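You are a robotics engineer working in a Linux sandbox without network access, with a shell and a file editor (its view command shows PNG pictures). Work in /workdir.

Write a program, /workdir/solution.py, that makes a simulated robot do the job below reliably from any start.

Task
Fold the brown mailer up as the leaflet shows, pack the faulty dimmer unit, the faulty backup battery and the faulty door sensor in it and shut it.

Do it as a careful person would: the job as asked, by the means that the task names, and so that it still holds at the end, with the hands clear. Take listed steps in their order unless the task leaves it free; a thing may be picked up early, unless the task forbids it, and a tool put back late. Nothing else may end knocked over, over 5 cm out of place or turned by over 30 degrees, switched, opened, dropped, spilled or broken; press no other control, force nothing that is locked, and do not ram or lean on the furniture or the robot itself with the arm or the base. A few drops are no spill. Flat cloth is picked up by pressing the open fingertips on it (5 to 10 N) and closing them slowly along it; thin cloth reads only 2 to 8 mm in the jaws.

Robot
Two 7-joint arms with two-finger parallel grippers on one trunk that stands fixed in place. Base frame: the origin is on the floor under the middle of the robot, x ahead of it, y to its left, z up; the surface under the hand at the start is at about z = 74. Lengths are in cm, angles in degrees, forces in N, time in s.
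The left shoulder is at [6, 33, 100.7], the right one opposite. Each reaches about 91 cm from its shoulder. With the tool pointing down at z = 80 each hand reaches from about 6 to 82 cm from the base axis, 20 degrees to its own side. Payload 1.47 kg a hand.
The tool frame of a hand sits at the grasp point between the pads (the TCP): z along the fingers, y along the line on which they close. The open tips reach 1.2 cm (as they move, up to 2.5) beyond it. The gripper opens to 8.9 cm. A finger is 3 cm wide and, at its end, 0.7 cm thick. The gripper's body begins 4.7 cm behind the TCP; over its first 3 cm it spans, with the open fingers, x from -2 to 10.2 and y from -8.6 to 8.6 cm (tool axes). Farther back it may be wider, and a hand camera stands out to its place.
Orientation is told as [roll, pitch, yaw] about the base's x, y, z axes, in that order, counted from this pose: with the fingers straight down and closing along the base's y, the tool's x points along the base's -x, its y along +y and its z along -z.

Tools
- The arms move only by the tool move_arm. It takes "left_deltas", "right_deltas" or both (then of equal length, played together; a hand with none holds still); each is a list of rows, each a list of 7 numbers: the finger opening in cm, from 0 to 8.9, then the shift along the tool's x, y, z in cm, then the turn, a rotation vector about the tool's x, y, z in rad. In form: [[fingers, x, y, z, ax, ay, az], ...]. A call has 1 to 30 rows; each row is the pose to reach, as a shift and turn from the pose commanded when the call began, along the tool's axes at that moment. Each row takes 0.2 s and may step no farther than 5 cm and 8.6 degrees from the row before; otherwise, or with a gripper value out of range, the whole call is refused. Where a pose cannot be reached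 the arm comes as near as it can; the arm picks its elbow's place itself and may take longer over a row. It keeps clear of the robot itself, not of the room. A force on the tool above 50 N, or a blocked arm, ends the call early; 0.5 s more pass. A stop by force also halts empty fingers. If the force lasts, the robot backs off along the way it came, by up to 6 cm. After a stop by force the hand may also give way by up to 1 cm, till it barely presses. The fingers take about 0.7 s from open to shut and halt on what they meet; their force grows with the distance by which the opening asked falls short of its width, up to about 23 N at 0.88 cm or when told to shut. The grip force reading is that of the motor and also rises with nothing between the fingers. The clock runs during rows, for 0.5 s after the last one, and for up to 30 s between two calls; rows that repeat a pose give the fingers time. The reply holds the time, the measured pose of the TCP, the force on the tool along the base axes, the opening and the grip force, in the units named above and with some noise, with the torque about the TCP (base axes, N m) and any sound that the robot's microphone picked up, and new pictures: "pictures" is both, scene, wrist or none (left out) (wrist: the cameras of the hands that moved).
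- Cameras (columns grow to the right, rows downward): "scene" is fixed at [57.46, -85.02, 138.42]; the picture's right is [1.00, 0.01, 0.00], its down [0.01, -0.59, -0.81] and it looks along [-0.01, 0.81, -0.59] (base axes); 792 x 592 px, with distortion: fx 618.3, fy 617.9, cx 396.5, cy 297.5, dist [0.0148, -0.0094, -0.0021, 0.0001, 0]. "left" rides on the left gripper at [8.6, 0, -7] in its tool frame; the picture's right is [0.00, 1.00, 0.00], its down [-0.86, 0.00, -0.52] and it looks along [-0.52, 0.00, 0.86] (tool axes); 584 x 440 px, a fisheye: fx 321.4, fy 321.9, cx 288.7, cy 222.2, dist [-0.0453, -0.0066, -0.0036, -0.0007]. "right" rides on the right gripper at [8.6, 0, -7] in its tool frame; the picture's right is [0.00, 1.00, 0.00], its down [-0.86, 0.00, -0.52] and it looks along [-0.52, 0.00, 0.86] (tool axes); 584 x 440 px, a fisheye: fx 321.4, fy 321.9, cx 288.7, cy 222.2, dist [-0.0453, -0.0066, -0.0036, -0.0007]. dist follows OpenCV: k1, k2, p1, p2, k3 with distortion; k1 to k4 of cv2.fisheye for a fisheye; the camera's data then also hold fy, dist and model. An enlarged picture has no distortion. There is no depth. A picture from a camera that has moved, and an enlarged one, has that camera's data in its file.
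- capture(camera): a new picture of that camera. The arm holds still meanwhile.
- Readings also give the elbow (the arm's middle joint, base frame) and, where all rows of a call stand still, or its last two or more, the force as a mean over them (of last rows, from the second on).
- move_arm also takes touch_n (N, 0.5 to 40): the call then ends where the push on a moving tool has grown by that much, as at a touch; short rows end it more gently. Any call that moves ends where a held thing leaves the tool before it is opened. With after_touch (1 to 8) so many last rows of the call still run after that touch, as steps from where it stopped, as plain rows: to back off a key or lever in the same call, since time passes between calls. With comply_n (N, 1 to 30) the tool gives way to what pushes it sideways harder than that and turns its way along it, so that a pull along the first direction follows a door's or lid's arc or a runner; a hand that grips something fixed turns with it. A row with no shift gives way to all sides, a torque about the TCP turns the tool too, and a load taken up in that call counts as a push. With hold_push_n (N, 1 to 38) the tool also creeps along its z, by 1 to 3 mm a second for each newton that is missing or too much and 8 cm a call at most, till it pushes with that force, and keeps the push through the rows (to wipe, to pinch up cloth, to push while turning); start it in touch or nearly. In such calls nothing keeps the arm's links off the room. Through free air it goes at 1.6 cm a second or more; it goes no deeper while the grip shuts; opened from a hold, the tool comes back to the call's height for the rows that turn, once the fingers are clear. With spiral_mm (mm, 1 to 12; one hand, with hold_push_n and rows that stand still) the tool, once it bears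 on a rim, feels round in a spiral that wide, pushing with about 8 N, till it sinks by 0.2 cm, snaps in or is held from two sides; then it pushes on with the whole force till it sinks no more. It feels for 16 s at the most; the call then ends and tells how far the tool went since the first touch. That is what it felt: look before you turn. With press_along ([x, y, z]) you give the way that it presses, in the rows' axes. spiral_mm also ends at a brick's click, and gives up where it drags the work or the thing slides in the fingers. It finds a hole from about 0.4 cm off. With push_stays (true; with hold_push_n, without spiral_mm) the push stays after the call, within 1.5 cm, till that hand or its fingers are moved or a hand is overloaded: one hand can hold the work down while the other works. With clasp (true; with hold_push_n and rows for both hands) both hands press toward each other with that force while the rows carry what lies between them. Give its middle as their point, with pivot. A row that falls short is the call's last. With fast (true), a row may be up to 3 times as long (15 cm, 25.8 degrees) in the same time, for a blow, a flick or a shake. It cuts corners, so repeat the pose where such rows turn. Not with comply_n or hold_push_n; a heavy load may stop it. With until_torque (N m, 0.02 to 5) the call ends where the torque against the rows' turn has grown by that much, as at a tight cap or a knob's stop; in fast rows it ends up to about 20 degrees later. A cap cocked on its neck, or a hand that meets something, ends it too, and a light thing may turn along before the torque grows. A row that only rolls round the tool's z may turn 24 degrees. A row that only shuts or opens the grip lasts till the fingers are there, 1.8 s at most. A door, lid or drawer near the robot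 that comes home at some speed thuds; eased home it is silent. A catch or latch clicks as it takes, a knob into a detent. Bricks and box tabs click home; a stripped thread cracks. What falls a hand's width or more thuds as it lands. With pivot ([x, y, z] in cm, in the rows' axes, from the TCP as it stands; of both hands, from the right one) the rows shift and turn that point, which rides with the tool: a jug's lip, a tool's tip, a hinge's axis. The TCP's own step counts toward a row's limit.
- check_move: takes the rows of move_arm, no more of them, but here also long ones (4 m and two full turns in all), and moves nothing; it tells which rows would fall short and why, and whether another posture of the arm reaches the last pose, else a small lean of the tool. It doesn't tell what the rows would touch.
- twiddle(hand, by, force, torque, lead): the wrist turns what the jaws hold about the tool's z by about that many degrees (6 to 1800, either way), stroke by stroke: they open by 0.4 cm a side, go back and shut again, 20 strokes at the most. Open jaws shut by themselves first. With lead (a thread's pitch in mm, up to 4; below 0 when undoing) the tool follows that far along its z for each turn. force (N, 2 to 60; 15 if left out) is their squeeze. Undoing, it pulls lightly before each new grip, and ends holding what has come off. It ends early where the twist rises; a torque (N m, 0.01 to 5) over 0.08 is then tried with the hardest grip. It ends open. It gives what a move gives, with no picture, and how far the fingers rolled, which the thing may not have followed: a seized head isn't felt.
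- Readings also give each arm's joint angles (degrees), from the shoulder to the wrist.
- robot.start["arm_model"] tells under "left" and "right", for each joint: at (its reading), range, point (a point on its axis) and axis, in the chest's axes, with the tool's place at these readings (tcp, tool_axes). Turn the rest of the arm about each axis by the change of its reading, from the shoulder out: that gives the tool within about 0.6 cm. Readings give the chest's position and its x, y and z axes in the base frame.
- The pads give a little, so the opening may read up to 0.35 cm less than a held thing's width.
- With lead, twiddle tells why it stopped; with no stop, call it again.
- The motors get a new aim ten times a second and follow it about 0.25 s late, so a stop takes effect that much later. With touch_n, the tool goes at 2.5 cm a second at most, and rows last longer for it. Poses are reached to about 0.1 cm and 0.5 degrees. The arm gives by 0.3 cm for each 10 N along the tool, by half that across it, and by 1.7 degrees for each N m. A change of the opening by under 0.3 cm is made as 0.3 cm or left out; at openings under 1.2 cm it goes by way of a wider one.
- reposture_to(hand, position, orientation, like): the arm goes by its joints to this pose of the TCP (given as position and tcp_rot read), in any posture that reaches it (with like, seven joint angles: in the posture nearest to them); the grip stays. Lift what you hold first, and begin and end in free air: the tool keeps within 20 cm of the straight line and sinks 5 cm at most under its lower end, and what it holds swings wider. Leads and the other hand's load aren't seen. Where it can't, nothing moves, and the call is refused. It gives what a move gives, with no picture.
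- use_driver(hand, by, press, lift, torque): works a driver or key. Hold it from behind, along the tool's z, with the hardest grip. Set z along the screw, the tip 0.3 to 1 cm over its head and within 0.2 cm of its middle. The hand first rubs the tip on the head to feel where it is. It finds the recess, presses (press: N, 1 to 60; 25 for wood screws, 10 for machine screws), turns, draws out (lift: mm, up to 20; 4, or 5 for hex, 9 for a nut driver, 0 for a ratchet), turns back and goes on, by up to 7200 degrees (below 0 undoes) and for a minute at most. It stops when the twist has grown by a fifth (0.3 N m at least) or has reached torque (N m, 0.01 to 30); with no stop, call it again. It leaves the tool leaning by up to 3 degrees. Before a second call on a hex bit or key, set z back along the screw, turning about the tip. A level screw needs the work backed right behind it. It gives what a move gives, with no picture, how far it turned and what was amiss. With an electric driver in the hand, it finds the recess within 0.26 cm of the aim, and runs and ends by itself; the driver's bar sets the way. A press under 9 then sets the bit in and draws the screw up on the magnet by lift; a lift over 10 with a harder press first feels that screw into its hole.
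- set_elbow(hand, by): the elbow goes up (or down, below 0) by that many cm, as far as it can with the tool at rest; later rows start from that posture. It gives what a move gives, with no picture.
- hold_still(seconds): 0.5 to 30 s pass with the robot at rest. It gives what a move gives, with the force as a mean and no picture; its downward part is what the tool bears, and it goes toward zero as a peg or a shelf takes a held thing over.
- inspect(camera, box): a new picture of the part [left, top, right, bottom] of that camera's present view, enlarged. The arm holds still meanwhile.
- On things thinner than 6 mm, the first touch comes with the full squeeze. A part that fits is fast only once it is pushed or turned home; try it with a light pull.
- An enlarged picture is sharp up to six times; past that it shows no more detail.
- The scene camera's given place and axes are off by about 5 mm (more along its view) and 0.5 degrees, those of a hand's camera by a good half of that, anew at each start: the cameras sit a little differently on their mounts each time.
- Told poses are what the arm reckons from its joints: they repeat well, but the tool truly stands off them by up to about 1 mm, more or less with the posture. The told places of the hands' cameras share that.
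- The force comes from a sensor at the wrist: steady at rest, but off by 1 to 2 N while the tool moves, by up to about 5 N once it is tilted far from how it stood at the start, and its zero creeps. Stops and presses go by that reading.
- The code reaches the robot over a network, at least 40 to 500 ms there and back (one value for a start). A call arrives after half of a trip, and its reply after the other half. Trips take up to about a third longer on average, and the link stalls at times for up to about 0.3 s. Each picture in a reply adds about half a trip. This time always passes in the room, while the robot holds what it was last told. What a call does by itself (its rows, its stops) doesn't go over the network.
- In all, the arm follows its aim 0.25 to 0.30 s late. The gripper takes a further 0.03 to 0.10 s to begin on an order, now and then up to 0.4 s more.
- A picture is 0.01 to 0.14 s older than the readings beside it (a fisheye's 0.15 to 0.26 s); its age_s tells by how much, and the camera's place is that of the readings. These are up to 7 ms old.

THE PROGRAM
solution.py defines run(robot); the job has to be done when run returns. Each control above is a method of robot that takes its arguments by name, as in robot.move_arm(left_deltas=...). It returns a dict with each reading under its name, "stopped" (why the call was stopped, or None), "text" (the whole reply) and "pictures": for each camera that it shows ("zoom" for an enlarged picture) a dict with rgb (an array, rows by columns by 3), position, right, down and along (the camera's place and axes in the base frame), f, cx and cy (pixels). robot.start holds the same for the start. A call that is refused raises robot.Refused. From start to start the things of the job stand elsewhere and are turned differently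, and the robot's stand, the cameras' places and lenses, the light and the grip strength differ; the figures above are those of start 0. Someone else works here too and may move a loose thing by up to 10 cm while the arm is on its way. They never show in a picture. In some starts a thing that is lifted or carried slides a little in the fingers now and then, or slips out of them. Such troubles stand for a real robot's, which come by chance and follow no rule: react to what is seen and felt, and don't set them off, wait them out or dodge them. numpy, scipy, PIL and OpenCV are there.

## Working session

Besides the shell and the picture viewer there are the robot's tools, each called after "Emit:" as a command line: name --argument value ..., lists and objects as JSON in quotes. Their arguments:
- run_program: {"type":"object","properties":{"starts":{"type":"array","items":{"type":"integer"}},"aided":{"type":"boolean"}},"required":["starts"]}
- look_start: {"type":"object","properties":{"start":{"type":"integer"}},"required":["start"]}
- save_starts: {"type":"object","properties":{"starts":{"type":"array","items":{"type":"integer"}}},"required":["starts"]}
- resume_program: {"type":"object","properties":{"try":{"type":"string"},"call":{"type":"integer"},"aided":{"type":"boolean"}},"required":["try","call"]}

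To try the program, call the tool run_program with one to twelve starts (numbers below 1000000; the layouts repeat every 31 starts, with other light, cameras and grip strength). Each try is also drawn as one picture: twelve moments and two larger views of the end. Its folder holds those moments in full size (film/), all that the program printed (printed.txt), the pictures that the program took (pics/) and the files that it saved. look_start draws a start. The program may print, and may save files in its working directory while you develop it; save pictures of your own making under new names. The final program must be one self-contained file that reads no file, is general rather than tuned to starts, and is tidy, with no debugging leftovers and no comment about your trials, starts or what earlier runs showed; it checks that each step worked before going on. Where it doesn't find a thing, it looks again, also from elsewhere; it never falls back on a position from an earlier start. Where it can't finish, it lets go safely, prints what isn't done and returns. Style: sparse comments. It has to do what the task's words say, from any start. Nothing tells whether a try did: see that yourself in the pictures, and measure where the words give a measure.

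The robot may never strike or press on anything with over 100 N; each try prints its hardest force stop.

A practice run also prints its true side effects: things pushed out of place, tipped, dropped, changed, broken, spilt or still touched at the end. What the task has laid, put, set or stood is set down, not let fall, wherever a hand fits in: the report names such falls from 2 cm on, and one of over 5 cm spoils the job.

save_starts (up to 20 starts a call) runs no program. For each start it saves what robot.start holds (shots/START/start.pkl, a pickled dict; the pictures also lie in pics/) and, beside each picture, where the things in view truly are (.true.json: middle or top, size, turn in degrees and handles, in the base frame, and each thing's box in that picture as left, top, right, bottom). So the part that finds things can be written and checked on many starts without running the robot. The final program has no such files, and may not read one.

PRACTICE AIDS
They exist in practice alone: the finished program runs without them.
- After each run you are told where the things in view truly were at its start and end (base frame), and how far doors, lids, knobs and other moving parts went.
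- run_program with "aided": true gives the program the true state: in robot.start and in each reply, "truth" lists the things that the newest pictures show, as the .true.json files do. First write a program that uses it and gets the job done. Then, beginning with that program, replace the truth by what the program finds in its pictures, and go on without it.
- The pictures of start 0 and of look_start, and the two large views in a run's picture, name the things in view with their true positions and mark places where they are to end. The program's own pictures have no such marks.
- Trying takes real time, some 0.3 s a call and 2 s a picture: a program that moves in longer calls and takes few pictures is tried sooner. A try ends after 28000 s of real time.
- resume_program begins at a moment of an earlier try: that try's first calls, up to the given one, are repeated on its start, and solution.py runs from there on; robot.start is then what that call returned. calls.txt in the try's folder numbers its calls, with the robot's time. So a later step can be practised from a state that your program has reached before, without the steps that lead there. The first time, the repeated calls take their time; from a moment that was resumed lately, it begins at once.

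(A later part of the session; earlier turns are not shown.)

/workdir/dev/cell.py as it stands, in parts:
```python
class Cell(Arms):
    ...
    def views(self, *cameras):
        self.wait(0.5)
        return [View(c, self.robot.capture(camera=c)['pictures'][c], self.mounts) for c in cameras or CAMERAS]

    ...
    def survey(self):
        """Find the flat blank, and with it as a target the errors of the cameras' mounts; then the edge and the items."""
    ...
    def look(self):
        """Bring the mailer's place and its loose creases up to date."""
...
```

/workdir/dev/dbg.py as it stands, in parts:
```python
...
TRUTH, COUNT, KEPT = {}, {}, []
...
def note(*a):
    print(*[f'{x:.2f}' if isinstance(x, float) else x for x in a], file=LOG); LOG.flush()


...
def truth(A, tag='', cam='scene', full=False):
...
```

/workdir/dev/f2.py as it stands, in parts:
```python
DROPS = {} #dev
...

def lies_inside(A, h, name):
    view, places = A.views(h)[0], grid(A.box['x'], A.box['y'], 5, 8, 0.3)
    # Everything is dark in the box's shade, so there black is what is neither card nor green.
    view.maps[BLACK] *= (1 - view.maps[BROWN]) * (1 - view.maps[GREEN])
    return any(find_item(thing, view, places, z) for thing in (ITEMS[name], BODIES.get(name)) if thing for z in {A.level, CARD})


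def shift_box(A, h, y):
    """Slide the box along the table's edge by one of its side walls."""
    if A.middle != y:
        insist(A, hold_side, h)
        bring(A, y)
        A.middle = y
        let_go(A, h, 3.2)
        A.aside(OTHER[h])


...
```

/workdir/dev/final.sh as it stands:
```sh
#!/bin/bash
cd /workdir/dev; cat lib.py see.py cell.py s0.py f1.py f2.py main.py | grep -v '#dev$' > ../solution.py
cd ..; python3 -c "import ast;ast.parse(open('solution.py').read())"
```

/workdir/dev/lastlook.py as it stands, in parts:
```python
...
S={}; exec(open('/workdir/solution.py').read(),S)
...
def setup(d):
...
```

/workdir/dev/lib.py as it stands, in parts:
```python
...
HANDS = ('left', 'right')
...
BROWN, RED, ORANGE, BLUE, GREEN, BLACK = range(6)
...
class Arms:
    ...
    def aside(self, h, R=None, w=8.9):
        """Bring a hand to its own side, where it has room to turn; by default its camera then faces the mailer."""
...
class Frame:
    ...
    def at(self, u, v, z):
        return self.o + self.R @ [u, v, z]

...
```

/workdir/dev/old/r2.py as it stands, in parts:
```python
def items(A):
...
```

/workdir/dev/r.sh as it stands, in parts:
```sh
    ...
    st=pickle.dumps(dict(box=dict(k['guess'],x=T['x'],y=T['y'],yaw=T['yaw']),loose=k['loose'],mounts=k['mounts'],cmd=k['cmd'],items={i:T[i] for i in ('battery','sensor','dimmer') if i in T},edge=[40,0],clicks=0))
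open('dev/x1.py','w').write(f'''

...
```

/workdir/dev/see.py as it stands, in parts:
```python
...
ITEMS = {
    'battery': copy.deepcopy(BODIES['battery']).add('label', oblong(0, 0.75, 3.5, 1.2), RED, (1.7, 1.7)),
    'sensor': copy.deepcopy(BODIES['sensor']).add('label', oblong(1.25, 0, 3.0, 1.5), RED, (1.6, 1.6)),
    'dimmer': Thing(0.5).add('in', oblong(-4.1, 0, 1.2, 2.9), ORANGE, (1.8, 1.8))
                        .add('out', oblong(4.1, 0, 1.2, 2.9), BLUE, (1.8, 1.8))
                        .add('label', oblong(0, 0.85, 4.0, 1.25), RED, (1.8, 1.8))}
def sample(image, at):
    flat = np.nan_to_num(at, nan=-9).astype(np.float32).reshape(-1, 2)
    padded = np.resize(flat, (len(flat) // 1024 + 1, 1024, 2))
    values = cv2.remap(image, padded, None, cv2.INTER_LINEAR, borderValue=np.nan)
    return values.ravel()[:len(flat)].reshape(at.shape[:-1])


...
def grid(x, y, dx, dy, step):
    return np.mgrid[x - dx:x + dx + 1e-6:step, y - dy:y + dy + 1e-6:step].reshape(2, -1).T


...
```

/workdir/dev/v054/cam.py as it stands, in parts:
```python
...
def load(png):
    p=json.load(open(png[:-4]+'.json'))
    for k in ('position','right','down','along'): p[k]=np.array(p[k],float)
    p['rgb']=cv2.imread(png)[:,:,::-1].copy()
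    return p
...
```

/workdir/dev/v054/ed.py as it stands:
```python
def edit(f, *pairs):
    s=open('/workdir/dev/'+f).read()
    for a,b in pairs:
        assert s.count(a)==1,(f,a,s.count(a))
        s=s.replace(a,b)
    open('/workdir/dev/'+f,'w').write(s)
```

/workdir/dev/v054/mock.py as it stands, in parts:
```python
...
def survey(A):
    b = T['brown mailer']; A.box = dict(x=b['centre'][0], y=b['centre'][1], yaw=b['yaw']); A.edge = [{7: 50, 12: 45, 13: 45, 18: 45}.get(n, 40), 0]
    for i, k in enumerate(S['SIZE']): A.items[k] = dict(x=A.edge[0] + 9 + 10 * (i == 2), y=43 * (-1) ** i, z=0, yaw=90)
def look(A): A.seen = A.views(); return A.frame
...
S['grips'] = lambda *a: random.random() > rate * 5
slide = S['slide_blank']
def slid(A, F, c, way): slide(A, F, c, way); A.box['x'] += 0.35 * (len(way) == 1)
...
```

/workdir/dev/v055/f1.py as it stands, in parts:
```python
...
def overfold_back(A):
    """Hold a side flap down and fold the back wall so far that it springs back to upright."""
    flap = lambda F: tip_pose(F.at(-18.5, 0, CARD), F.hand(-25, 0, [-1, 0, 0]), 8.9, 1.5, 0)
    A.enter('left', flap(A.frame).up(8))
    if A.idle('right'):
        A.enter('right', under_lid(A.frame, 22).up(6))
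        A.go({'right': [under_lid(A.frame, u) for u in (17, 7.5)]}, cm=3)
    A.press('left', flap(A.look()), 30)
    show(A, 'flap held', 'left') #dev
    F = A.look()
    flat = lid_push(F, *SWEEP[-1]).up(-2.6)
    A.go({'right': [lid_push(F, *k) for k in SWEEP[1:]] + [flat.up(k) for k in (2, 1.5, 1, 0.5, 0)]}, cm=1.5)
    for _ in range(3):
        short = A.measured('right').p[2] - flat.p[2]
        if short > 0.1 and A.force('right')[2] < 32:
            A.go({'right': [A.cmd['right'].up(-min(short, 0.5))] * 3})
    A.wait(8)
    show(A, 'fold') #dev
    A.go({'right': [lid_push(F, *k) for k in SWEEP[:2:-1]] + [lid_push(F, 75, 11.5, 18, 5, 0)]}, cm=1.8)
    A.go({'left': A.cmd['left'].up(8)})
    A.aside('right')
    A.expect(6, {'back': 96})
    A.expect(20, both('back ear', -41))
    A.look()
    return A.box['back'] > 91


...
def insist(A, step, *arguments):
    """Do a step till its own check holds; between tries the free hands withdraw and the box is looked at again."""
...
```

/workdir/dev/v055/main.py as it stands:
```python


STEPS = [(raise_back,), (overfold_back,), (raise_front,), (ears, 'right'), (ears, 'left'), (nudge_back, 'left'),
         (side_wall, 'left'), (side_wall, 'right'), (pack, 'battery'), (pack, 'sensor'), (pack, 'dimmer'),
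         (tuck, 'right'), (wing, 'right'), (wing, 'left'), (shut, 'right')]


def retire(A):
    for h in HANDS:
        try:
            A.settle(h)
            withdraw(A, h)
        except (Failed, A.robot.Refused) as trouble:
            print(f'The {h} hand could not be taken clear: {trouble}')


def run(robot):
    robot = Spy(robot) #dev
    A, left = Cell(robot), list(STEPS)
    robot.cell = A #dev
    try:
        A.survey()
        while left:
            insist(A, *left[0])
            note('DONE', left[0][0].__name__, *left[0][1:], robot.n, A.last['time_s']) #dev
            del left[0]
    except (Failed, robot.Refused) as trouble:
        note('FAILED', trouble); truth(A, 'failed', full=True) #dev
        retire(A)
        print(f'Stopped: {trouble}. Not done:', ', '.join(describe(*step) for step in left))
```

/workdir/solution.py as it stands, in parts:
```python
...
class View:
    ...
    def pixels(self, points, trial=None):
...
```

```bash
cd /workdir; d=runs/054_start6023/pics; python3 dev/mont.py 2 584 $d/403_*.png $d/429_*.png; cat runs/054_start6023/printed.txt
PYTHONPATH=dev python3 - <<'E'
from ed import edit
edit('f1.py',("""    for _ in range(3):
        trouble = 'its check failed'""","""    for _ in range(4):
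        trouble = 'its check failed'"""))
s=open('dev/main.py').read()
s=s.replace("""    try:
        A.survey()
        while left:
            insist(A, *left[0])
""","""    rng = np.random.default_rng(int(abs(np.sum(robot.start['left_position'])) * 1000))
    DROPS.update({k: [float(rng.uniform(6, 12))] for k in ITEMS}); note('DROPS', DROPS)
    try:
        A.survey()
        while left:
            try:
                insist(A, *left[0])
            except Failed as trouble:
                if left[0][0] is not pack:
                    raise
                note('PACK FAILED', trouble); print('PACK FAILED', left[0][1], trouble); truth(A, 'failed'); note(TRUTH.get(left[0][1]))
                retire(A); A.items.pop(left[0][1], None)
                for h in HANDS:
                    A.aside(h)
                A.look()
""")
open('dev/x1.py','w').write(s)
E
dev/b.sh x1.py; python3 - <<'E'
import re
print(open('/workdir/dev/x1.py').read()[-1500:])
E
```

```text
An item has slipped out of the fingers.
Setback at pack battery: its check failed.
ft'), (side_wall, 'right'), (pack, 'battery'), (pack, 'sensor'), (pack, 'dimmer'),
         (tuck, 'right'), (wing, 'right'), (wing, 'left'), (shut, 'right')]


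def retire(A):
    for h in HANDS:
        try:
            A.settle(h)
            withdraw(A, h)
        except (Failed, A.robot.Refused) as trouble:
            print(f'The {h} hand could not be taken clear: {trouble}')


def run(robot):
    robot = Spy(robot) #dev
    A, left = Cell(robot), list(STEPS)
    robot.cell = A #dev
    rng = np.random.default_rng(int(abs(np.sum(robot.start['left_position'])) * 1000))
    DROPS.update({k: [float(rng.uniform(6, 12))] for k in ITEMS}); note('DROPS', DROPS)
    try:
        A.survey()
        while left:
            try:
                insist(A, *left[0])
            except Failed as trouble:
                if left[0][0] is not pack:
                    raise
                note('PACK FAILED', trouble); print('PACK FAILED', left[0][1], trouble); truth(A, 'failed'); note(TRUTH.get(left[0][1]))
                retire(A); A.items.pop(left[0][1], None)
                for h in HANDS:
                    A.aside(h)
                A.look()
            note('DONE', left[0][0].__name__, *left[0][1:], robot.n, A.last['time_s']) #dev
            del left[0]
    except (Failed, robot.Refused) as trouble:
        note('FAILED', trouble); truth(A, 'failed', full=True) #dev
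        retire(A)
        print(f'Stopped: {trouble}. Not done:', ', '.join(describe(*step) for step in left))
```

View /workdir/v/m.png

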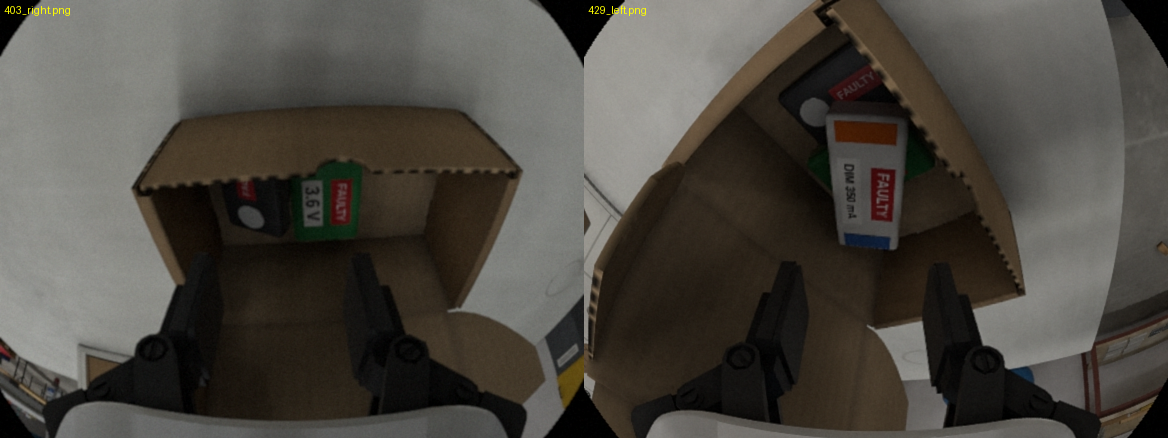

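```bash
cd /workdir; cp solution.py /tmp/devsol.py; dev/final.sh
cat > /tmp/t2.py <<'E'
import sys; sys.argv=['x']; sys.path.insert(0,'/workdir/dev')
from lastlook import *
def two(d):
    A,fs,V=setup(d); out=d.split('/')[-1][4:]; b=S['both']
    x=np.clip(A.edge[0]+11,54,60)
    for i,f in enumerate(fs):
        j=json.load(open(f)); n=int(f.split('/')[-1].split('_')[0])
        if n>300 and 'scene' not in f and abs(j['position'][1])<11 and j['position'][2]>88 and j['along'][2]<-0.6 and j['position'][0]<x-4:
            A.box=dict(x=x,y=0,yaw=-90,back=90,front=90,**b('outer',90),**b('top',80),**b('inner',100),**b('front ear',90),**b('back ear',90))
            A.loose={'back':4,'front':3,'lid':3}; A.views=lambda:V(fs[i+1:i+4])
            try: F=A.look()
            except Exception: continue
            v=V([f])[0]
            P=S['grid'](0,0,7.5,4.5,0.3); P=np.c_[P,np.full(len(P),1.5)]@F.R.T+F.o; px=v.pixels(P)
            br,gr,bl,li=(np.nan_to_num(S['sample'](m,px)) for m in (v.maps[0],v.maps[4],v.maps[5],v.light))
            other=(br<0.5)&(gr<0.5)
            out+=f' |{n} g{(gr>0.5).sum()*.09:.0f} k{(other&(li<0.2)).sum()*.09:.0f} w{(other&(li>0.35)).sum()*.09:.0f}'
    return out
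with Pool(4) as P: print(*P.map(two,sorted(glob.glob('/workdir/runs/05[345]*'))),sep='\n')
E
cd /workdir; timeout 570 python3 /tmp/t2.py
```

```text
start400 |334 g22 k1 w5 |358 g21 k1 w6 |388 g1 k22 w4 |414 g2 k7 w33
start401 |337 g19 k4 w3 |363 g3 k25 w4 |389 g3 k9 w31
start402 |352 g18 k4 w5 |378 g0 k23 w4 |404 g2 k8 w35
start405 |352 g19 k3 w5 |378 g1 k24 w5 |404 g1 k5 w35
start409 |347 g20 k4 w5 |373 g0 k26 w3 |400 g1 k12 w38
start410 |413 g20 k3 w5 |439 g2 k28 w4 |465 g1 k8 w39
start411 |349 g21 k1 w6 |372 g20 k1 w5 |403 g2 k23 w4 |440 g2 k8 w38
start416 |350 g16 k5 w5 |376 g1 k24 w4 |411 g3 k10 w35
start419 |350 g19 k4 w4 |376 g4 k26 w4 |402 g2 k6 w34
start421 |351 g18 k4 w4 |377 g0 k25 w4 |403 g1 k10 w35
start429 |351 g18 k4 w5 |377 g0 k26 w4 |403 g2 k9 w35
start430 |352 g19 k4 w6 |378 g1 k23 w5 |404 g2 k6 w39
start10028 |352 g21 k5 w4 |378 g0 k25 w3 |404 g1 k11 w31
start1023 |379 g19 k3 w5 |405 g3 k26 w4 |431 g1 k9 w35
start11022 |355 g20 k2 w4 |381 g0 k28 w4 |407 g2 k10 w34
start12016 |373 g19 k4 w4 |399 g1 k26 w3 |425 g2 k8 w35
start2016 |349 g19 k3 w5 |375 g2 k23 w4 |401 g3 k7 w35
start3010 |371 g20 k4 w5 |397 g0 k24 w3 |423 g2 k8 w35
start4003 |371 g19 k2 w6 |397 g1 k24 w5 |435 g2 k7 w37
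start5027 |364 g20 k0 w5 |390 g1 k23 w4 |413 g7 k24 w5 |444 g3 k6 w33
start6023 |347 g0 k0 w0 |377 g18 k3 w5 |403 g18 k14 w8 |429 g7 k16 w34
start7016 |359 g0 k0 w0 |389 g21 k4 w4 |417 g1 k25 w4 |443 g1 k7 w35
start8010 |348 g20 k3 w5 |374 g0 k25 w4 |400 g2 k9 w37
start9004 |373 g22 k3 w2
start10028 |348 g19 k4 w5 |374 g0 k24 w4 |400 g1 k9 w32
start1023 |351 g21 k4 w4 |377 g2 k26 w4 |400 g4 k26 w5 |431 g1 k9 w35
start9004 |373 g0 k0 w0
```

```bash
cd /workdir; PYTHONPATH=dev python3 - <<'E'
s=open('dev/f2.py').read()
a=s.index("def lies_inside"); b=s.index("def shift_box")
s=s[:a]+'''def lies_inside(A, h, name):
    """Whether enough square centimetres of the item's colour show over the box's floor."""
    view, F, step = A.views(h)[0], A.frame, 0.3
    pixels = view.pixels(np.array([F.at(u, v, 1.5) for u, v in grid(0, 0, 7.5, 4.5, step)]))
    card, green, light = (sample(image, pixels) for image in (view.maps[BROWN], view.maps[GREEN], view.light))
    grey = (card < 0.5) & (green < 0.5)
    shown, least = {'battery': (green > 0.5, 4), 'sensor': (grey & (light < 0.2), 9), 'dimmer': (grey & (light > 0.35), 15)}[name]
    note('   area', name, shown.sum() * step ** 2) #dev
    return shown.sum() * step ** 2 > least


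'''+s[b:]
open('dev/f2.py','w').write(s)
E
dev/final.sh; sed -i "s/A.items\[k\] = dict(x=A.edge\[0\] + 9/A.items[k] = dict(model=S['ITEMS'][k], x=A.edge[0] + 9/" dev/mock.py
sed -i "s/^slide = S\['slide_blank'\]/S['lies_inside'] = (lambda f: lambda *a: f(*a) or random.random() < 0.3)(S['lies_inside'])\nslide = S['slide_blank']/" dev/mock.py
for a in "0" "3 0.01" "5 0.02" "7 0.02" "9 0.015" "11 0.02"; do (timeout 400 python3 dev/mock.py $a 2>&1 | tail -4 | cut -c1-220) & done; wait; dev/b.sh x1.py
```

```text
Stopped: the left side wall has not latched. Not done: side wall left, side wall right, pack battery, pack sensor, pack dimmer, tuck right, wing right, wing left, shut right
calls 226 pictures 63 time 356
place_blank:37-70.3 slid:41-71.8 raise_back:31-63.5 insist:34-61.4 raise_front:30-51.7
calls 413 pictures 117 time 613
raise_back:31-63.5 insist:34-65.7 raise_front:30-51.7 let_go:34-51.6 hold_side:34-43.3 shift_box:35-51.4
calls 396 pictures 111 time 600
raise_back:31-63.5 insist:34-65.7 raise_front:30-51.7 let_go:34-51.6 hold_side:34-43.3 shift_box:35-51.4
Setback at hold side left: its check failed.
Setback at shut right: stopped in row 10 force passed its limit.
calls 493 pictures 147 time 711
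let_go:34-64.6 raise_back:31-63.5 insist:34-65.7 raise_front:30-51.7 hold_side:34-43.3 shift_box:35-51.4
Setback at ears left: its check failed.
Setback at pack sensor: stopped in row 16 force passed its limit.
calls 516 pictures 148 time 771
place_blank:40-70.3 slid:46-71.8 raise_back:33-70.5 insist:41-71.1 overfold_back:52-69.3 raise_front:33-52.9 hold_front:34-52.2 wing:53-70.5 shut:50-70.7
Setback at wing right: stopped in row 9 force passed its limit.
Setback at hold side right: its check failed.
calls 570 pictures 147 time 873
raise_back:31-63.5 insist:34-65.7 raise_front:30-51.7 let_go:33-60.4 hold_side:34-43.3 shift_box:35-51.4
```

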